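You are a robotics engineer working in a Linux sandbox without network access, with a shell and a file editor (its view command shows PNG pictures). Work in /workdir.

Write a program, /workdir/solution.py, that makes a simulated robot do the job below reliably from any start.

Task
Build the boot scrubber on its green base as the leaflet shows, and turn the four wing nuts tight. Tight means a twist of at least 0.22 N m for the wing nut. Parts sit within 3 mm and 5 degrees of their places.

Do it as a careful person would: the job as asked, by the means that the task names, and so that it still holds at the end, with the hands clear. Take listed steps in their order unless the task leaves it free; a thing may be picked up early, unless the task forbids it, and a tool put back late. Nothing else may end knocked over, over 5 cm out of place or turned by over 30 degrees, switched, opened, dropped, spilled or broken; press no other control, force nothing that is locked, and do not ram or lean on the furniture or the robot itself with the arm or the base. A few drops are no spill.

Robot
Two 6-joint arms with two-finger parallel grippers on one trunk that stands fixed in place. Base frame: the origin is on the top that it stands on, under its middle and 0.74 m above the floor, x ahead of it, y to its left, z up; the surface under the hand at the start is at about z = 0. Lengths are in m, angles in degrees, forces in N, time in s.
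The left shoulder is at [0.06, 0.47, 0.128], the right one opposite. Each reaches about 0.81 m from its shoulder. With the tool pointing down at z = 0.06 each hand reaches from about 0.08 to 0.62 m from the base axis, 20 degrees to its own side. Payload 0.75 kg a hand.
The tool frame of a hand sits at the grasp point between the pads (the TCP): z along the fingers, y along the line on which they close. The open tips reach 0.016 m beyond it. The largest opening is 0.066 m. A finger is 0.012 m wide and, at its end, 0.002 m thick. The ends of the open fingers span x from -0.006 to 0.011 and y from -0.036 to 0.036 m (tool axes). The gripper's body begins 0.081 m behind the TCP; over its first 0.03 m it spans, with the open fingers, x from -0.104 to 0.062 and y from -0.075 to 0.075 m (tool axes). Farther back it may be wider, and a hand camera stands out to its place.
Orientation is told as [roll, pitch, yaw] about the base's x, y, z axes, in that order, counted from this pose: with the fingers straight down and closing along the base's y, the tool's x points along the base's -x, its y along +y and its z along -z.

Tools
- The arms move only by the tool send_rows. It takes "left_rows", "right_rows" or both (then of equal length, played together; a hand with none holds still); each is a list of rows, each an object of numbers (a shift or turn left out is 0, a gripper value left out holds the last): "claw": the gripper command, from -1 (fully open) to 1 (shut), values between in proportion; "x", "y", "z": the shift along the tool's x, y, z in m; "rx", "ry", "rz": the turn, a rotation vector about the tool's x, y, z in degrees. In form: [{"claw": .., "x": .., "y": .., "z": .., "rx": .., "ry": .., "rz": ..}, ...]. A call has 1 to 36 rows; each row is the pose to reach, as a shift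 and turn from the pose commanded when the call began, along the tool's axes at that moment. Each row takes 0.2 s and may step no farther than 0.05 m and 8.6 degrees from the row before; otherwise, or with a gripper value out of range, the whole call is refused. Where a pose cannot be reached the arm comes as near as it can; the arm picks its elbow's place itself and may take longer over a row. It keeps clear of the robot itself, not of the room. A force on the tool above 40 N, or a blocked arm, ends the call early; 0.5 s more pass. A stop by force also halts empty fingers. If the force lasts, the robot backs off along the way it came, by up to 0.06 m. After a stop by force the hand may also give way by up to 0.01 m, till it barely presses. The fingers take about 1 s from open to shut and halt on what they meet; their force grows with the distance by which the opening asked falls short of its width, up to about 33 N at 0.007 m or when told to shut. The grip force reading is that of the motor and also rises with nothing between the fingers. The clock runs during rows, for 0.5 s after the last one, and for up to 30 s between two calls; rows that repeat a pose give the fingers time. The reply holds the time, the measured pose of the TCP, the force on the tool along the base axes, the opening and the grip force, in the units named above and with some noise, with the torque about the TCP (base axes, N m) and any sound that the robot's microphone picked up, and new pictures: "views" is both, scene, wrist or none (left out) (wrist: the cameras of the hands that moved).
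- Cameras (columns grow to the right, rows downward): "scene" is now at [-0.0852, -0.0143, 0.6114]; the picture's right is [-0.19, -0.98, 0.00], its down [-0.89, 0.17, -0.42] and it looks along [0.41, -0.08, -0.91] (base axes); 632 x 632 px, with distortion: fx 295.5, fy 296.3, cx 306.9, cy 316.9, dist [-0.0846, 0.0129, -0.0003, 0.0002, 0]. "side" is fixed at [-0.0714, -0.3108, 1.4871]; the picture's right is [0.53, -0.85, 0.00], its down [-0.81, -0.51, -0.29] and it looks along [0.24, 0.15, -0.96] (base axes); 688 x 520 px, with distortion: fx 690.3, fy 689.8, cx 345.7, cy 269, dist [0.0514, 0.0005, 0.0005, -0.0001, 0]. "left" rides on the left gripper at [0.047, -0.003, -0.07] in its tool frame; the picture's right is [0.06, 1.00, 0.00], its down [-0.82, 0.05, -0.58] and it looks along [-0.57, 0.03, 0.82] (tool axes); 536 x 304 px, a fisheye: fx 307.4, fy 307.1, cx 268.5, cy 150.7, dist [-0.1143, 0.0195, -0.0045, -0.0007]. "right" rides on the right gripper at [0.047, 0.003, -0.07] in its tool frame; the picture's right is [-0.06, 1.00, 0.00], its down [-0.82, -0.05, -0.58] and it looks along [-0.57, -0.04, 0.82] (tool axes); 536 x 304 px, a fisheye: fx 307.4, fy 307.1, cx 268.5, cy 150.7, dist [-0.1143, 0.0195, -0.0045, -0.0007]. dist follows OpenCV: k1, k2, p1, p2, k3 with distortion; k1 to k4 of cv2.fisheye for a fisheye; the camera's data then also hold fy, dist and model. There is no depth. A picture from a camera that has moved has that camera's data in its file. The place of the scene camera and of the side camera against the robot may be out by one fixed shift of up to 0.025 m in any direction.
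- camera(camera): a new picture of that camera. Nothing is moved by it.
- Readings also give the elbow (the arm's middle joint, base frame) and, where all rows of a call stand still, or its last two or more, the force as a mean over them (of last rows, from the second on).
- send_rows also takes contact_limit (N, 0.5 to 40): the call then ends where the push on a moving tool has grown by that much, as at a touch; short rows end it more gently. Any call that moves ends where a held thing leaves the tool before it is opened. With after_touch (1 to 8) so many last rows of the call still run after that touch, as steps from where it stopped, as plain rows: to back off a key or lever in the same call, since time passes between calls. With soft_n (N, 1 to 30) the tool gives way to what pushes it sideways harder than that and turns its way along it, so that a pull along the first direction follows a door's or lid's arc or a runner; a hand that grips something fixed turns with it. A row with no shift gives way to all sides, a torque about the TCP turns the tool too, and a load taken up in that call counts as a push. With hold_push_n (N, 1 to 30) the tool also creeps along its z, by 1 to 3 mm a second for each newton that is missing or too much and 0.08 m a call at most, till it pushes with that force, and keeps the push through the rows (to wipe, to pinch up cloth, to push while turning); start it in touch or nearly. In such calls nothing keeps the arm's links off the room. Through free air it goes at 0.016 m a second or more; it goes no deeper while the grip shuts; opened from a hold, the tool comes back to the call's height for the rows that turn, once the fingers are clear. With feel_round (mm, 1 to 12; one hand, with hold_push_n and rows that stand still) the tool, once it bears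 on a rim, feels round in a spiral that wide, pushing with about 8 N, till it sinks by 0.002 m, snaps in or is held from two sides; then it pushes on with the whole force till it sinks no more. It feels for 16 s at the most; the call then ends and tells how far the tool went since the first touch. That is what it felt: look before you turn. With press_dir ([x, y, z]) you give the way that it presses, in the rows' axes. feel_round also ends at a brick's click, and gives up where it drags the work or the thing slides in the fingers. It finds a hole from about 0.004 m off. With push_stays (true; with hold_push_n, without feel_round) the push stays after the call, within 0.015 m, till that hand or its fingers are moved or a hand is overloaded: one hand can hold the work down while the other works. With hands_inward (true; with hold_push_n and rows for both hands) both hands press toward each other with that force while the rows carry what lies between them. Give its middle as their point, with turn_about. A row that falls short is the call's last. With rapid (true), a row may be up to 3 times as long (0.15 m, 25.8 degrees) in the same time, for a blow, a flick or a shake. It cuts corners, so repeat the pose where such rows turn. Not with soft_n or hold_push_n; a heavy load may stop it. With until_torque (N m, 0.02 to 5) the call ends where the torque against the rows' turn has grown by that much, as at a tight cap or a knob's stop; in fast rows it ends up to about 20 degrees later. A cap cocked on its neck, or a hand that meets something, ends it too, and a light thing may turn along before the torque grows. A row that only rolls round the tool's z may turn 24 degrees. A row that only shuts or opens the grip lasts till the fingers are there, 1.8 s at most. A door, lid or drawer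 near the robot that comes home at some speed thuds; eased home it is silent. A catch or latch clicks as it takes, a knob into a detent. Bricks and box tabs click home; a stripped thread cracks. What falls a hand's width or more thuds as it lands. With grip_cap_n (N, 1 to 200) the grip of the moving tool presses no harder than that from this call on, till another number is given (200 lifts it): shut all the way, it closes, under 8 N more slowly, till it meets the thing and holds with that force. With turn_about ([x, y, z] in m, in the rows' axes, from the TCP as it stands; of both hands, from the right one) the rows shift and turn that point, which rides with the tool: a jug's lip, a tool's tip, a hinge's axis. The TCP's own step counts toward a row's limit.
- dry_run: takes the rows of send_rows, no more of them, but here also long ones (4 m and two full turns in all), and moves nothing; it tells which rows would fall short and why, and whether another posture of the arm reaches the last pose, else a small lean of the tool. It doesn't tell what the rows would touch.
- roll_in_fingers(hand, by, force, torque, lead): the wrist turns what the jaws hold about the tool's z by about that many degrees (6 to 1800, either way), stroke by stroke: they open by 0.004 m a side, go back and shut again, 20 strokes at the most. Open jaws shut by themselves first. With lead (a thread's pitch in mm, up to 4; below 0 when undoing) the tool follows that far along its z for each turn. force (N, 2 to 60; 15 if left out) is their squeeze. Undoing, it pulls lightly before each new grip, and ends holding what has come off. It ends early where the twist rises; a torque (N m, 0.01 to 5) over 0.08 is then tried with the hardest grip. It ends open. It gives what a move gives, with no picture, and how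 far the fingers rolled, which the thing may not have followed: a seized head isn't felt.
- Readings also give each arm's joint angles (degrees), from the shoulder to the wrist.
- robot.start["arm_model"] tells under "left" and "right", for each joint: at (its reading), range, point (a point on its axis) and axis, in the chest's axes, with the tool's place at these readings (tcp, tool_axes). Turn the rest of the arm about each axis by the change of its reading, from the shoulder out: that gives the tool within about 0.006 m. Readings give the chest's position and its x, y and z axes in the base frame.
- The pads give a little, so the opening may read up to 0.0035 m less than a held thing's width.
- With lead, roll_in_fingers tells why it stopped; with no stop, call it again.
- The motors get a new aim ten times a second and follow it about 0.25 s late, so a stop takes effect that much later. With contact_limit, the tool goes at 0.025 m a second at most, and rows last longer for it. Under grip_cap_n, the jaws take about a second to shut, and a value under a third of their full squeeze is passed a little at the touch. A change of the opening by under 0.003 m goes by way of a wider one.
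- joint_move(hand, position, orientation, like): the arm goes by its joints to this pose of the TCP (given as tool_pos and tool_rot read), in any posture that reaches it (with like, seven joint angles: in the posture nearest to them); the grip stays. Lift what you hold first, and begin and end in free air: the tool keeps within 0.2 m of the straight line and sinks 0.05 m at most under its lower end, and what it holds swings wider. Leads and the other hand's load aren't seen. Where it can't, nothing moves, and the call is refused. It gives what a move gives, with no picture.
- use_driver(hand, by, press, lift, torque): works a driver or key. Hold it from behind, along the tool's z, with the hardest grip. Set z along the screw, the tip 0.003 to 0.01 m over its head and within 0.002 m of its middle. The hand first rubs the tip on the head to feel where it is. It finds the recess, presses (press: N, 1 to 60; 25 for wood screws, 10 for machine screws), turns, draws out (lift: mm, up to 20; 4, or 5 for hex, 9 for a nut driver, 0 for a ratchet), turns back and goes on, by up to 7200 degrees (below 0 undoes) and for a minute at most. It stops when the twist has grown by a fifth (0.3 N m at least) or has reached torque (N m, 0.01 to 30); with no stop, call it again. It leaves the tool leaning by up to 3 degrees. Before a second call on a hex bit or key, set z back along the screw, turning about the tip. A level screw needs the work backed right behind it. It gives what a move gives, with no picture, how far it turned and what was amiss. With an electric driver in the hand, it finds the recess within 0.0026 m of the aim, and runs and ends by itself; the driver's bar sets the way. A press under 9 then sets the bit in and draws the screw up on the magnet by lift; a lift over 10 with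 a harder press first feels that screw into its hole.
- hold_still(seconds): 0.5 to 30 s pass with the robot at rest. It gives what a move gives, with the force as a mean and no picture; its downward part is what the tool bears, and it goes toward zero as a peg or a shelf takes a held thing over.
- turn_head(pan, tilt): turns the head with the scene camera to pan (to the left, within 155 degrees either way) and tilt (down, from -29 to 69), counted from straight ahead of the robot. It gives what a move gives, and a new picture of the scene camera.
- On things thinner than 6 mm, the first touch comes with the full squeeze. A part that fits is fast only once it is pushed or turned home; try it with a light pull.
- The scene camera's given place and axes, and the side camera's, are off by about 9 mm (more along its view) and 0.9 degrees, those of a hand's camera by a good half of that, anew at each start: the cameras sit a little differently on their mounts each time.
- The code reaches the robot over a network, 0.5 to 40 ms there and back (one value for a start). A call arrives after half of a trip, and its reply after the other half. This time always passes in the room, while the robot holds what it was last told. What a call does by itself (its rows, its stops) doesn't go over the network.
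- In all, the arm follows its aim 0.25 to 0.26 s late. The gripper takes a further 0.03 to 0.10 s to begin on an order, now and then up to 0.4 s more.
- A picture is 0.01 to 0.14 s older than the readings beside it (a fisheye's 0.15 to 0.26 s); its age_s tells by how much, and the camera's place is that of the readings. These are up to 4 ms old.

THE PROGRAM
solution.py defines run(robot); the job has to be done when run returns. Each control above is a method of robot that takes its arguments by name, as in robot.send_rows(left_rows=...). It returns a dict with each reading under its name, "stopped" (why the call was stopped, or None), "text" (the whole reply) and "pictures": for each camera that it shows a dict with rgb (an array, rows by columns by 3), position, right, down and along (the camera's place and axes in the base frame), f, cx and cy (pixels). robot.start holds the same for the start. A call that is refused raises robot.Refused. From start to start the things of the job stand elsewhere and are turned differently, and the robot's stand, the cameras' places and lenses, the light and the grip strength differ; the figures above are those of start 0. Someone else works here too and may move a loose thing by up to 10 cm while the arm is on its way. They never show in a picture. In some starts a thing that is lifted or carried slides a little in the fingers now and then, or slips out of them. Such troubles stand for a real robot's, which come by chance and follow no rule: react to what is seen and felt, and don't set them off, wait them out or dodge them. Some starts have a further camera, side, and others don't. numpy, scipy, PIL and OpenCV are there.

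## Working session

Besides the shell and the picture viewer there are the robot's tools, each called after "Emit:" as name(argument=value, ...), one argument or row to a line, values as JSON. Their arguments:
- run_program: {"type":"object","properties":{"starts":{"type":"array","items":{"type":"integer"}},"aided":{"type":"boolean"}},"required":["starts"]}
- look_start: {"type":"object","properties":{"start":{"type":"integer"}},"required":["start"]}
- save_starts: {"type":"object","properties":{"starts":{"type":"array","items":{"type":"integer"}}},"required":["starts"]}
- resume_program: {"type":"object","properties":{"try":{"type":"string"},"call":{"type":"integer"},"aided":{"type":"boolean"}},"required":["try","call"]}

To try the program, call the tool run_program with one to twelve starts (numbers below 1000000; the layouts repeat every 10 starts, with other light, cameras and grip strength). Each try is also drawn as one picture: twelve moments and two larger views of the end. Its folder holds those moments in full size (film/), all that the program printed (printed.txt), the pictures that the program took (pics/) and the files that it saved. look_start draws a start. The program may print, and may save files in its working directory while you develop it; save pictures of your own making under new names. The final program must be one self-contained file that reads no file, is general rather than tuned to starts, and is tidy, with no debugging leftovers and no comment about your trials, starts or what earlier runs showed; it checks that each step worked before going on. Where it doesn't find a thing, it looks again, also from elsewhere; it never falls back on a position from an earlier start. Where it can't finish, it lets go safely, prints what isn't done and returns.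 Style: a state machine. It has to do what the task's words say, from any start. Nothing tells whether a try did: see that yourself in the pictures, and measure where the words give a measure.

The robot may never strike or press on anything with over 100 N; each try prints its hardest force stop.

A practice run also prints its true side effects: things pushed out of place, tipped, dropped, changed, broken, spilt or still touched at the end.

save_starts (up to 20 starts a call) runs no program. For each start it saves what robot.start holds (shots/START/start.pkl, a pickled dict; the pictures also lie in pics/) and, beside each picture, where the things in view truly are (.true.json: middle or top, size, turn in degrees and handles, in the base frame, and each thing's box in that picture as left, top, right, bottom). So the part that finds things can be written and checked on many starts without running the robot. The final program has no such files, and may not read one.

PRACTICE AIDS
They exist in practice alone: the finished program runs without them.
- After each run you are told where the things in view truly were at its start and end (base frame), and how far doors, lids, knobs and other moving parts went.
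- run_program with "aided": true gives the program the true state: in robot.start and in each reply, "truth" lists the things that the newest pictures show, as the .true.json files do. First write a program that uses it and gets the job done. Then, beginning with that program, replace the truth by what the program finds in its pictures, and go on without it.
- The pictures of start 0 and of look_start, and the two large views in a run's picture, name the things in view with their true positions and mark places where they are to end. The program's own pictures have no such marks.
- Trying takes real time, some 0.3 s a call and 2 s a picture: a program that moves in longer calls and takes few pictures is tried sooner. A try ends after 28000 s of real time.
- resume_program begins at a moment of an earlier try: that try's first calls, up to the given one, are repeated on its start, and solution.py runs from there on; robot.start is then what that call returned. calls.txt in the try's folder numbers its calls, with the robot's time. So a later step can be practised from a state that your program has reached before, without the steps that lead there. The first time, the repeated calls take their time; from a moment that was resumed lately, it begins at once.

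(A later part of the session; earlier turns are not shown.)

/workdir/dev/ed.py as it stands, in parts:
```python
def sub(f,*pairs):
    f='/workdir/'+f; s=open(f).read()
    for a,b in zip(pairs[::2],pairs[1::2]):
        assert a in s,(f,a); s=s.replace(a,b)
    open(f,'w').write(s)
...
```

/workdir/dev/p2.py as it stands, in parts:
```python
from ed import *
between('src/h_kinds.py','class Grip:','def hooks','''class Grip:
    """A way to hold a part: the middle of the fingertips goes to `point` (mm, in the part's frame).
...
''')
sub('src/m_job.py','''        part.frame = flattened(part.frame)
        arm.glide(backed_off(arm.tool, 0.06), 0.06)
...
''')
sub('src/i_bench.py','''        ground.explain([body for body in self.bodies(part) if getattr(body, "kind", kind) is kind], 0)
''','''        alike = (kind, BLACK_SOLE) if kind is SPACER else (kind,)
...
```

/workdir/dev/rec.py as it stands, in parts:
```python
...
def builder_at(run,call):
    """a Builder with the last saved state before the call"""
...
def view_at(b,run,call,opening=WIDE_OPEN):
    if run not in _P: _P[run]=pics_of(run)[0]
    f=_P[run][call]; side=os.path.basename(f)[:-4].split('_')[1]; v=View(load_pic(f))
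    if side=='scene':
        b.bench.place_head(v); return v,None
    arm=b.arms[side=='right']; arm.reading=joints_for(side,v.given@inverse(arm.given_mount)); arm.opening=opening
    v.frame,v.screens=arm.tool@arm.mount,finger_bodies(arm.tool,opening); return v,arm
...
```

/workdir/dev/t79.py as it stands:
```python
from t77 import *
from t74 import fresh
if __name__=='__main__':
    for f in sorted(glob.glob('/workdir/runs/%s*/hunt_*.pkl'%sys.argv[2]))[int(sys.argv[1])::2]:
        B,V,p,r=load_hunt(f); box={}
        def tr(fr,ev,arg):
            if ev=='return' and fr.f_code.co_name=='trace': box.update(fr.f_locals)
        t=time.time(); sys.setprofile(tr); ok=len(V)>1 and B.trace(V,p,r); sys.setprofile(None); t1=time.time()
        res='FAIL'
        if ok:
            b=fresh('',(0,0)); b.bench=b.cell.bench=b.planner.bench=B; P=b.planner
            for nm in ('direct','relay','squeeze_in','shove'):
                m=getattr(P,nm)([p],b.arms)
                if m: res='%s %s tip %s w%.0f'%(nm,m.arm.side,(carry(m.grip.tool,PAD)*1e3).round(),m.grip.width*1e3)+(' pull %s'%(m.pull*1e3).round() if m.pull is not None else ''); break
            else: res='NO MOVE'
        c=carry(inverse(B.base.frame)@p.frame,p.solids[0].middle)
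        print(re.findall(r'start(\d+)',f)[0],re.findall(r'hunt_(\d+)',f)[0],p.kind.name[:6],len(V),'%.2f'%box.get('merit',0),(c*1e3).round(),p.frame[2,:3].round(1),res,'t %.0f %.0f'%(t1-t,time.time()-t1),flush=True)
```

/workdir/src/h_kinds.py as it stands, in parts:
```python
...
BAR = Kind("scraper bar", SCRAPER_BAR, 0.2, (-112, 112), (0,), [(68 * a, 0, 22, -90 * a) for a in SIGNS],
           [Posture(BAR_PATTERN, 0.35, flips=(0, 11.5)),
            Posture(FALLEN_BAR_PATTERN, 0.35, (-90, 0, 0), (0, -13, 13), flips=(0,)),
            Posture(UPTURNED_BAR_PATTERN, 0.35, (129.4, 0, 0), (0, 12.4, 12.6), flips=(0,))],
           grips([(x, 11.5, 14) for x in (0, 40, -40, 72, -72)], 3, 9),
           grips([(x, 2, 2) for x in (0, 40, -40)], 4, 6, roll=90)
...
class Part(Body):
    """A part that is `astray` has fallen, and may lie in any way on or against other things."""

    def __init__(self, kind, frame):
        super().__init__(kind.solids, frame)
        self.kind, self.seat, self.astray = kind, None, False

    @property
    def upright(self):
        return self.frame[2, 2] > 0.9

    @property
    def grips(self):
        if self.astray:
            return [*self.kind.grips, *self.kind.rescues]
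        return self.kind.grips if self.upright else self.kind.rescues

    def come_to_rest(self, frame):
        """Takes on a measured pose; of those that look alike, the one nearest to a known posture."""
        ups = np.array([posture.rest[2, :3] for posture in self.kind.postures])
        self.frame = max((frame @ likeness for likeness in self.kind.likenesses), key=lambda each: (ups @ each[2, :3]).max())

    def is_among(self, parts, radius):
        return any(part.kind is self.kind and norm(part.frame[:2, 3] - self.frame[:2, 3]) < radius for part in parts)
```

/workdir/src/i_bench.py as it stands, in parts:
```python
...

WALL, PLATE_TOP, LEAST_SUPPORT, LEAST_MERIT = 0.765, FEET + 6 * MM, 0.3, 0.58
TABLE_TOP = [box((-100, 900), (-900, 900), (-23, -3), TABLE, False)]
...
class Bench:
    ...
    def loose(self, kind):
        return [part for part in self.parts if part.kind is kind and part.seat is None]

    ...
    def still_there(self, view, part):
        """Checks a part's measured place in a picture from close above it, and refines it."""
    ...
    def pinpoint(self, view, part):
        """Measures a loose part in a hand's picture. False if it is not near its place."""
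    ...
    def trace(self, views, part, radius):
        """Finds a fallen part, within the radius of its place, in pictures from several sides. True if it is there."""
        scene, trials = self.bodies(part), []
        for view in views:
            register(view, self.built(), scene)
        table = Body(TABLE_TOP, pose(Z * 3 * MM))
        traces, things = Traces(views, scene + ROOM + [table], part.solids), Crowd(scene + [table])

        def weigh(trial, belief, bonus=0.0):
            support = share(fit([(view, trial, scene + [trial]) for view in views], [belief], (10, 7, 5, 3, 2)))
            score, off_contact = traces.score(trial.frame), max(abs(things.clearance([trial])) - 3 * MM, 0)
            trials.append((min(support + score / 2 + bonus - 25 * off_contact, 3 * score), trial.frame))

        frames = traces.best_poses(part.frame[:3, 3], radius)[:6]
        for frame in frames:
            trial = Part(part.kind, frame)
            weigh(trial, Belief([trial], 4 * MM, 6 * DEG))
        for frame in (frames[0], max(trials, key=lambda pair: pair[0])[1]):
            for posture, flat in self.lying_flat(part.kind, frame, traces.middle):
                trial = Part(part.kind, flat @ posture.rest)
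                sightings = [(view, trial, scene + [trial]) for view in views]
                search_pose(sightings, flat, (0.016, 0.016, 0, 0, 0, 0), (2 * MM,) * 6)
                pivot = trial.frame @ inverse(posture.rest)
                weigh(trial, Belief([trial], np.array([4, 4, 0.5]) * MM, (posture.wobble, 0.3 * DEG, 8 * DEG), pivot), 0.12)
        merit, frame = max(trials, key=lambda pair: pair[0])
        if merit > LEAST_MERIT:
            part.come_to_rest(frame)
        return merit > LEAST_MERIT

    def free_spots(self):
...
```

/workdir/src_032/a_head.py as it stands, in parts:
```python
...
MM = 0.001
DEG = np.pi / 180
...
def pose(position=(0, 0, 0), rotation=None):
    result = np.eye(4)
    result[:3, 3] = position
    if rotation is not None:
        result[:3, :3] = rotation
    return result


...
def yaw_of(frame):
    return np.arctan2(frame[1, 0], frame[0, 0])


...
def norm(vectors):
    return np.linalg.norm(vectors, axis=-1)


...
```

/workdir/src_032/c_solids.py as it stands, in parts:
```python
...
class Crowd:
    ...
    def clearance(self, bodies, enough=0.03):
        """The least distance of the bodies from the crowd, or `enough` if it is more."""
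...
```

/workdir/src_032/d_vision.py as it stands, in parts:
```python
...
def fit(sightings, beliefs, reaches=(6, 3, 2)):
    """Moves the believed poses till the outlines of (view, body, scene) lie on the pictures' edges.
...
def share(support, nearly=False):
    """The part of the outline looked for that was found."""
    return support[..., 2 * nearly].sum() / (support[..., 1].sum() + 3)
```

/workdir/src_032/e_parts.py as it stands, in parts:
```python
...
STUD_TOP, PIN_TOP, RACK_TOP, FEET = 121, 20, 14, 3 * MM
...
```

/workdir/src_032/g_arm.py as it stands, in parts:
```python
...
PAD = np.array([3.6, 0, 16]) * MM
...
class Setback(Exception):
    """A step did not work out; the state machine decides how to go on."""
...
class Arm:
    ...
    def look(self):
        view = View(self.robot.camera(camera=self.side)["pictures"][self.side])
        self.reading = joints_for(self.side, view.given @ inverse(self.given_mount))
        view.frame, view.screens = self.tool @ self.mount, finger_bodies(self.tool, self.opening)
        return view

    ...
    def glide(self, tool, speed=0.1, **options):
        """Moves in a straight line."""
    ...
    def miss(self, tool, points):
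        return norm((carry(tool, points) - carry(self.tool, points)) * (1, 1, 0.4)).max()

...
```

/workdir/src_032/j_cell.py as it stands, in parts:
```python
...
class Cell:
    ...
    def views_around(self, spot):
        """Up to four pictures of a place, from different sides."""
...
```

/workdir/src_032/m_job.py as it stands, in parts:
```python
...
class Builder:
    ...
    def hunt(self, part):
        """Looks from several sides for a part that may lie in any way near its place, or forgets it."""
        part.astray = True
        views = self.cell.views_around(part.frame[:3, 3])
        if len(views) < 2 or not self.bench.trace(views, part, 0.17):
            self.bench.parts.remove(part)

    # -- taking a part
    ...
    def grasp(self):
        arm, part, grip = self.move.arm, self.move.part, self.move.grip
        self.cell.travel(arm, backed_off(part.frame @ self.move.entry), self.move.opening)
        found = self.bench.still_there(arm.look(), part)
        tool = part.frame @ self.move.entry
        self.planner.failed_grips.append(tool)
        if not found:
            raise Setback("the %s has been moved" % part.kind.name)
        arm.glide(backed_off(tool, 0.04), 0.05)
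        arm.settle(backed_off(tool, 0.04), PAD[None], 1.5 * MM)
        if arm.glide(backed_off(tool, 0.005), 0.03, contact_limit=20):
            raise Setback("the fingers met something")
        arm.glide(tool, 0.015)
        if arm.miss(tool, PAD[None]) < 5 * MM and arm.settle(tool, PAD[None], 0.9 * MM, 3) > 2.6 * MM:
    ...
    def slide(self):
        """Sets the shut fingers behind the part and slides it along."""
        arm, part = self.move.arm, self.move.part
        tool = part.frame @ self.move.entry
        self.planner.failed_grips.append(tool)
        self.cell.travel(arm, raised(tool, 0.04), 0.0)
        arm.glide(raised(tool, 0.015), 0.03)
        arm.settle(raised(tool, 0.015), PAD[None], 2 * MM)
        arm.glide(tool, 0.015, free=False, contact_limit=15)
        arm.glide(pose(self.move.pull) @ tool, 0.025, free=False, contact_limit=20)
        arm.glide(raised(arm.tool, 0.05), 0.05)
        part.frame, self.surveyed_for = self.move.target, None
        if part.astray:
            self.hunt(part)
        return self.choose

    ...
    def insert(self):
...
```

```bash
cd /workdir; python3 - <<'E'
import sys; sys.path.insert(0,'dev')
from ed import *
sub('src/i_bench.py','''            support = share(fit([(view, trial, scene + [trial]) for view in views], [belief], (10, 7, 5, 3, 2)))
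            score, off_contact = traces.score(trial.frame), max(abs(things.clearance([trial])) - 3 * MM, 0)
            trials.append((min(support + score / 2 + bonus - 25 * off_contact, 3 * score), trial.frame))
''','''            support = fit([(view, trial, scene + [trial]) for view in views], [belief], (10, 7, 5, 3, 2))
            score, off_contact = traces.score(trial.frame), max(abs(things.clearance([trial])) - 3 * MM, 0)
            merit = share(support) + score / 2 + bonus - 25 * off_contact
            trials.append((min(merit, 3 * score, support[:, 1].sum() / 35), trial.frame))
''','''        merit, frame = max(trials, key=lambda pair: pair[0])
        if merit > LEAST_MERIT:
            part.come_to_rest(frame)
        return merit > LEAST_MERIT
''','''        best, frame = max(trials, key=lambda pair: pair[0])
        found = best > (0.58 if len(part.kind.holes) > 1 else 0.68)
        if found:
            part.come_to_rest(frame)
        return found
''','WALL, PLATE_TOP, LEAST_SUPPORT, LEAST_MERIT = 0.765, FEET + 6 * MM, 0.3, 0.58','WALL, PLATE_TOP, LEAST_SUPPORT = 0.765, FEET + 6 * MM, 0.3')
sub('src/h_kinds.py','''    """A part that is `astray` has fallen, and may lie in any way on or against other things."""
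''','''    """A part that is `astray` has fallen, and may lie in any way on or against other things.

    It is `confirmed` where a hunt has found it at the place at which it was last believed to be."""
''','''        self.kind, self.seat, self.astray = kind, None, False
''','''        self.kind, self.seat, self.astray, self.confirmed = kind, None, False, False
''')
sub('src/m_job.py','''        part.astray = True
        views = self.cell.views_around(part.frame[:3, 3])
        if len(views) < 2 or not self.bench.trace(views, part, 0.17):
            self.bench.parts.remove(part)
''','''        part.astray, spot = True, part.frame[:3, 3]
        views = self.cell.views_around(spot)
        if len(views) < 2 or not self.bench.trace(views, part, 0.17):
            self.bench.parts.remove(part)
        part.confirmed = norm(part.frame[:3, 3] - spot) < 6 * MM
''','''        found = self.bench.still_there(arm.look(), part)
        tool = part.frame @ self.move.entry
''','''        found = self.bench.still_there(arm.look(), part) or (part.astray and part.confirmed)
        tool = part.frame @ self.move.entry
''','''        arm.glide(tool, 0.015, free=False, contact_limit=15)
        arm.glide(pose(self.move.pull)''','''        if arm.glide(tool, 0.015, free=False, contact_limit=15) and arm.miss(tool, PAD[None]) > 3 * MM:
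            raise Setback("the fingers did not get down")
        arm.glide(pose(self.move.pull)''')
E
cd dev; python3 mk.py; python3 lint.py; sed -i 's/box.get(.merit.,0)/box.get("best",0)/' t79.py; cat > t84.py <<'E'
from rec import *
run='032_start1032'; b=builder_at(run,394); v,arm=view_at(b,run,394); p=min(b.bench.loose(BAR),key=lambda p:norm(p.frame[:2,3]-(.08,-.1)))
print(p.frame[:3,3],yaw_of(p.frame)/DEG); print(b.bench.pinpoint(v,p),p.frame[:3,3],yaw_of(p.frame)/DEG)
E
python3 t84.py; (timeout 570 python3 t79.py 0 032 > /tmp/a0.txt 2>&1 &  timeout 570 python3 t72.py > /tmp/a1.txt 2>&1; wait); cat /tmp/a0.txt | cut -c1-110; cat /tmp/a1.txt
```

```text
undefined set()
used once []
attrs once []
lines 2655 longest 125 over 125: 0
['            print("setback in %s: %s" % (state.__name__, setback))', '        print("not done: " + ", ".join(left) if left else "the boot scrubber is built and its wing nuts are tight")']
[ 0.08 -0.1   0.  ] 45.0
True [ 0.063 -0.086 -0.   ] -134.52422656958535
1020 303 scrape 4 1.12 [-133.   18.   -2.] [-0. -0.  1.] direct right tip [ 0. 12. 14.] w3 t 12 0
1020 477 spacer 2 1.10 [146. -82.   8.] [-0.9  0.2  0.3] relay right tip [ 3.  0. 21.] w22 t 5 1
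1020 555 spacer 2 1.06 [  68. -111.   45.] [0. 0. 1.] direct right tip [ 0.  0. 16.] w22 t 6 0
1021 424 spacer 3 0.68 [-77.   2.  39.] [-1.   0.2  0.2] relay left tip [ 0.  0. 20.] w22 t 7 0
1021 485 spacer 4 0.38 [  97. -143.   15.] [0. 0. 1.] FAIL t 9 0
1021 604 wing n 4 1.18 [-30. -99.  15.] [ 0.4 -0.9  0. ] squeeze_in left tip [0. 2. 6.] w12 t 10 2
1022 326 scrape 4 0.92 [-125.   16.   10.] [-0. -1.  0.] relay left tip [0. 2. 2.] w4 t 10 0
1022 517 spacer 3 1.21 [195. -88.   7.] [-1.   0.1  0. ] relay right tip [ 3.  0. 21.] w22 t 7 0
1022 693 cover  3 0.64 [  -5. -155.    9.] [-0.  -0.2  1. ] squeeze_in right tip [56.  0.  4.] w28 t 6 1
1023 214 cover  2 1.33 [-132. -443.   16.] [-0.  0.  1.] direct right tip [0. 0. 3.] w28 t 4 0
1023 270 cover  3 1.48 [ -74. -156.    2.] [ 0. -0.  1.] direct left tip [-56.   0.   2.] w28 t 6 0
1023 456 cover  2 1.41 [ 16. 143.   3.] [-0.  0.  1.] squeeze_in left tip [-24.   0.   2.] w28 t 4 1
1023 486 cover  2 1.41 [ 16. 143.   3.] [ 0. -0.  1.] squeeze_in left tip [56.  0.  4.] w28 t 4 1
1023 557 side b 2 1.45 [  0. 162.  18.] [0. 0. 1.] relay left tip [-64.   0.  20.] w34 t 4 0
1023 605 side b 2 1.28 [  4. 160.  19.] [0.  0.1 1. ] direct left tip [-64.   0.  19.] w34 t 4 0
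1024 263 cover  4 0.54 [   7. -142.   15.] [-0.  -0.1  1. ] FAIL t 6 0
1024 375 scrape 3 0.84 [124. -25.  26.] [-0.  -0.7 -0.7] relay right tip [-40.  -0.   7.] w26 t 6 0
1024 459 scrape 3 0.82 [34. 36. 50.] [0.  0.8 0.6] relay left tip [ 0. 12. 16.] w3 t 6 0
1024 506 scrape 3 0.80 [35. 36. 47.] [-0.   0.8  0.6] relay left tip [ 0. 12. 16.] w3 t 6 0
1024 556 scrape 3 0.82 [36. 38. 53.] [-0.   0.8  0.6] relay left tip [ 0. 12. 16.] w3 t 7 0
1025 251 cover  3 1.29 [  21. -154.    1.] [-0.  0.  1.] squeeze_in right tip [56.  0.  3.] w28 t 5 2
1025 432 spacer 2 0.46 [82. 96. 15.] [0. 0. 1.] FAIL t 3 0
1026 477 spacer 3 0.31 [ -74. -130.   15.] [0. 0. 1.] FAIL t 5 0
1026 604 spacer 4 0.34 [ -32. -135.   15.] [0. 0. 1.] FAIL t 6 0
1027 324 cover  3 1.18 [-321. -345.    6.] [ 0.  -0.1  1. ] direct right tip [0. 0. 2.] w28 t 4 0
1027 564 spacer 4 0.92 [ -30. -117.   24.] [-0.  0.  1.] direct left tip [ 0.  0. 16.] w22 t 6 0
1027 635 spacer 4 0.80 [ -12. -120.   24.] [0. 0. 1.] squeeze_in left tip [ 0.  0. 17.] w22 t 6 2
1028 346 scrape 3 0.67 [127.   4.   9.] [-0.1 -0.7 -0.7] relay left tip [-40.  -2.   2.] w4 t 6 0
1028 391 scrape 3 0.23 [-0.  0.  2.] [0. 0. 1.] FAIL t 7 0
1028 530 wing n 4 0.68 [-30.  88.   3.] [0. 0. 1.] FAIL t 7 0
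1028 622 wing n 3 0.61 [115.  45.   6.] [ 0.4 -0.9  0. ] FAIL t 5 0
1029 229 scrape 4 1.00 [-30.  26.  53.] [-0. -0.  1.] direct left tip [ 0. 12. 14.] w3 t 8 0
1029 289 scrape 3 1.09 [-115.   12.   -1.] [-0.  0.  1.] direct left tip [ 0. 12. 14.] w3 t 6 0
1029 567 cover  3 1.35 [  -8. -147.    5.] [0.  0.3 1. ] squeeze_in right tip [-56.   0.   5.] w28 t 5 1
1032 325 scrape 4 0.88 [-112.  -10.    1.] [-0.  0.  1.] direct right tip [ 0. 12. 14.] w3 t 9 0
1032 563 spacer 3 1.11 [160. -98.   9.] [-1.  0.  0.] relay right tip [ 3.  0. 22.] w22 t 5 0
1035 241 cover  4 1.19 [ -12. -151.    1.] [0. 0. 1.] NO MOVE t 6 3
1035 578 spacer 3 1.36 [-18. 169.   8.] [-1.  0. -0.] relay left tip [ 0.  0. 19.] w22 t 5 0
50 
51 217 pin  -0.3 -0.5 -0 st  0.1 | 250 pin  -0.2 -0.5 -0 st  1.0
52 261 pin  0.3 0.3 -0 st  -0.3 | 321 pin  -0.4 0.1 -0 st  -0.2
53 204 pin  -0.2 1.3 -0 st  -1.0 | 263 pin  -0.2 1.4 -0 st  1.0
54 321 pin  0.5 0.5 -0 st  0.1 | 359 pin  -1.2 -0.8 0 st  -0.2 | 486 pin  0.8 0.3 -0 st  0.9 | 614 pin  0.2 0.6 0 st  -0.4
55 206 pin  0.0 0.4 -0 st  -0.4 | 243 pin  -0.0 -0.5 -0 st  0.1
56 202 pin  0.8 0.2 0 st  -0.1 | 301 pin  -0.7 -0.4 0 st  0.7 | 336 pin  -0.4 1.0 -0 st  -0.9
57 201 pin  -0.6 0.7 0 st  -1.0
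58 
59 208 pin  -0.7 0.7 -0 st  0.8 | 250 pin  -0.8 0.6 -0 st  0.3
70 242 pin  -0.7 1.1 -0 st  1.9 | 262 pin  0.1 0.4 0 st  -1.0 | 302 pin  0.3 1.2 -0 st  -0.0 | 320 pin  0.1 0.4 -0 st  -0.5
71 220 pin  0.6 -0.1 -0 st  -0.4 | 255 pin  0.6 0.0 0 st  0.0
72 271 pin  -2.0 -0.3 -0 st  1.4 | 309 pin  1.5 0.9 0 st  -1.5
73 227 pin  0.6 0.4 -0 st  -0.4 | 267 pin  0.6 0.4 0 st  0.3
74 207 pin  -0.4 0.9 0 st  1.8 | 248 pin  -0.2 -2.6 -1 st  0.8 | 272 pin  -0.0 1.0 -0 st  -0.2
75 208 pin  0.5 0.4 0 st  -1.2 | 242 pin  -0.5 -0.3 -0 st  0.8
76 214 pin  1.7 -2.2 -0 st  1.3 | 252 pin  1.4 -0.8 -0 st  -0.6
77 200 pin  -0.0 -0.5 -0 st  0.2 | 302 pin  0.5 0.3 -0 st  0.2
78 254 pin  -0.0 1.5 0 st  0.7 | 274 pin  -0.5 -0.6 -0 st  1.1 | 313 pin  -0.5 0.6 -0 st  -0.8 | 331 pin  0.1 0.6 -0 st  0.6
79 227 pin  -0.1 -1.0 180 st  -0.2 | 245 pin  0.1 1.7 -1 st  -0.2 | 279 pin  -0.0 0.9 -0 st  -0.9
80 244 pin  0.5 -0.0 0 st  -0.4 | 263 pin  0.6 0.1 0 st  0.9 | 299 pin  0.8 0.6 -0 st  -0.9 | 318 pin  0.5 0.1 0 st  0.7
81 209 pin  0.2 -0.0 -0 st  -0.6 | 243 pin  50.5 0.6 0 st  0.4 | 343 pin  -0.1 -0.0 -0 st  0.7
82 248 pin  -1.2 -0.7 0 st  1.0 | 288 pin  -1.4 -0.6 0 st  -0.1
83 198 pin  0.1 0.4 -0 st  -0.3 | 235 pin  0.2 0.5 -0 st  0.3
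84 204 pin  0.3 -1.1 -0 st  0.5 | 238 pin  -1.2 -0.5 -0 st  -1.6
85 209 pin  -0.2 0.2 -0 st  -0.8 | 246 pin  0.5 0.1 0 st  -0.1
86 215 pin  -0.8 1.0 -0 st  0.3 | 251 pin  -0.2 -0.0 -0 st  -0.5
87 195 pin  -0.1 -0.6 -0 st  0.1 | 283 pin  0.5 0.3 -0 st  -0.9 | 316 pin  -0.1 -0.6 -0 st  0.7
88 266 pin  0.2 0.6 -0 st  0.5 | 285 pin  0.2 -0.5 0 st  0.6 | 355 pin  -0.2 0.4 0 st  0.9 | 389 pin  -0.6 0.2 0 st  -1.2 | 406 pin  -0.3 0.4 0 st  0.7
89 220 pin  0.1 0.9 0 st  -0.0 | 256 pin  -1.2 0.4 0 st  -0.4
90 287 pin  -0.3 -0.8 -0 st  -1.2 | 307 pin  -0.1 0.2 0 st  -1.0 | 347 pin  -0.2 -0.5 -0 st  -0.6 | 367 pin  -0.2 0.3 -0 st  -0.5
91 199 pin  0.5 -0.1 -0 st  -0.1 | 236 pin  0.4 0.0 -0 st  -0.4
```

```bash
cd /workdir; ls; python3 -c "import solution; print('ok')"; wc -l solution.py; grep -n "/ 35\|/35" src/*.py
```

```text
dev
pics
runs
shots
solution.py
src
src_020
src_022
src_024
src_028
src_029
src_030
src_031
src_032
start0
v
ok
2655 solution.py
src/i_bench.py:218:            trials.append((min(merit, 3 * score, support[:, 1].sum() / 35), trial.frame))
```

```bash
cd /workdir; sed -n 185,260p src/i_bench.py
```

```text
        for height, twin in itertools.product(np.arange(0, travel, 0.008), kind.postures[0].twins[:6 if kind is NUT else 1]):
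            trial = Part(kind, raised(target @ twin, height))
            sightings = [(view, trial, scene + [trial])]
            search_pose(sightings, trial.frame, (0, 0, 0.005, 0, 5 * DEG * (len(kind.holes) > 1), 15 * DEG * (kind is NUT)),
                        (1, 1, MM, 1, 0.7 * DEG, 4 * DEG))
            belief = Belief([trial], np.array([0.5, 0.5, 2]) * MM, np.array([1, 1, 6 if kind is NUT else 0.3]) * DEG)
            trials.append((share(fit(sightings, [belief], (4, 3, 2))), trial.frame))
        support, frame = max(trials, key=lambda pair: pair[0])
        if support >= 0.5:
            part.frame = frame
        return support >= 0.5

    def lying_flat(self, kind, frame, middle):
        """The ways near a pose in which a part can lie flat on the table or on the base's plate: (posture, flat pose)."""
        spot = carry(frame, middle)
        on_plate = BASE[0].distance(carry(inverse(self.base.frame), spot) * (1, 1, 0)) <= 0
        for posture, half in itertools.product(kind.postures, (0, np.pi) if kind in (BAR, SIDE) else (0,)):
            flat = max((frame @ alike @ inverse(posture.rest) for alike in kind.likenesses), key=lambda each: each[2, 2])
            flat = flat_pose(*spot[:2], posture.level + on_plate * PLATE_TOP, yaw_of(flat) + half)
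            yield posture, flat @ pose(-carry(posture.rest, middle) * (1, 1, 0))

    def trace(self, views, part, radius):
        """Finds a fallen part, within the radius of its place, in pictures from several sides. True if it is there."""
        scene, trials = self.bodies(part), []
        for view in views:
            register(view, self.built(), scene)
        table = Body(TABLE_TOP, pose(Z * 3 * MM))
        traces, things = Traces(views, scene + ROOM + [table], part.solids), Crowd(scene + [table])

        def weigh(trial, belief, bonus=0.0):
            support = fit([(view, trial, scene + [trial]) for view in views], [belief], (10, 7, 5, 3, 2))
            score, off_contact = traces.score(trial.frame), max(abs(things.clearance([trial])) - 3 * MM, 0)
            merit = share(support) + score / 2 + bonus - 25 * off_contact
            trials.append((min(merit, 3 * score, support[:, 1].sum() / 35), trial.frame))

        frames = traces.best_poses(part.frame[:3, 3], radius)[:6]
        for frame in frames:
            trial = Part(part.kind, frame)
            weigh(trial, Belief([trial], 4 * MM, 6 * DEG))
        for frame in (frames[0], max(trials, key=lambda pair: pair[0])[1]):
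            for posture, flat in self.lying_flat(part.kind, frame, traces.middle):
                trial = Part(part.kind, flat @ posture.rest)
                sightings = [(view, trial, scene + [trial]) for view in views]
                search_pose(sightings, flat, (0.016, 0.016, 0, 0, 0, 0), (2 * MM,) * 6)
                pivot = trial.frame @ inverse(posture.rest)
                weigh(trial, Belief([trial], np.array([4, 4, 0.5]) * MM, (posture.wobble, 0.3 * DEG, 8 * DEG), pivot), 0.12)
        best, frame = max(trials, key=lambda pair: pair[0])
        found = best > (0.58 if len(part.kind.holes) > 1 else 0.68)
        if found:
            part.come_to_rest(frame)
        return found

    def free_spots(self):
        """Places on the table that are clear of all known things, with the room around each."""
        spots = np.array(list(itertools.product(np.arange(0.08, 0.5, 0.02), np.arange(-0.4, 0.41, 0.025), [0.0])))
        room = np.full(len(spots), np.inf)
        for solid, back, wire in Crowd(self.bodies() + ROOM).pieces:
            room = np.minimum(room, solid.distance(carry(back, spots + Z * max(wire[:, 2].min(), 0))))
        if len(self.unexplained):
            room = np.minimum(room, norm(spots[:, None] - self.unexplained[::3]).min(1))
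        free = (room > 0.035) & (norm(spots) > 0.115)
        return spots[free], room[free]
```

```bash
cd /workdir; sed -i 's|support\[:, 1\].sum() / 35), trial.frame))|support[:, 1].sum() / 30), trial.frame))|' src/i_bench.py; cd dev; python3 mk.py; python3 lint.py; cd ..; python3 -c "import solution; print('ok')"; rm -rf src_033; cp -r src src_033; cp solution.py dev/solution_033.py; grep -n "open(\|imwrite\|pickle\|truth" solution.py | head
```

```text
undefined set()
used once []
attrs once []
lines 2655 longest 125 over 125: 0
['            print("setback in %s: %s" % (state.__name__, setback))', '        print("not done: " + ", ".join(left) if left else "the boot scrubber is built and its wing nuts are tight")']
ok
```

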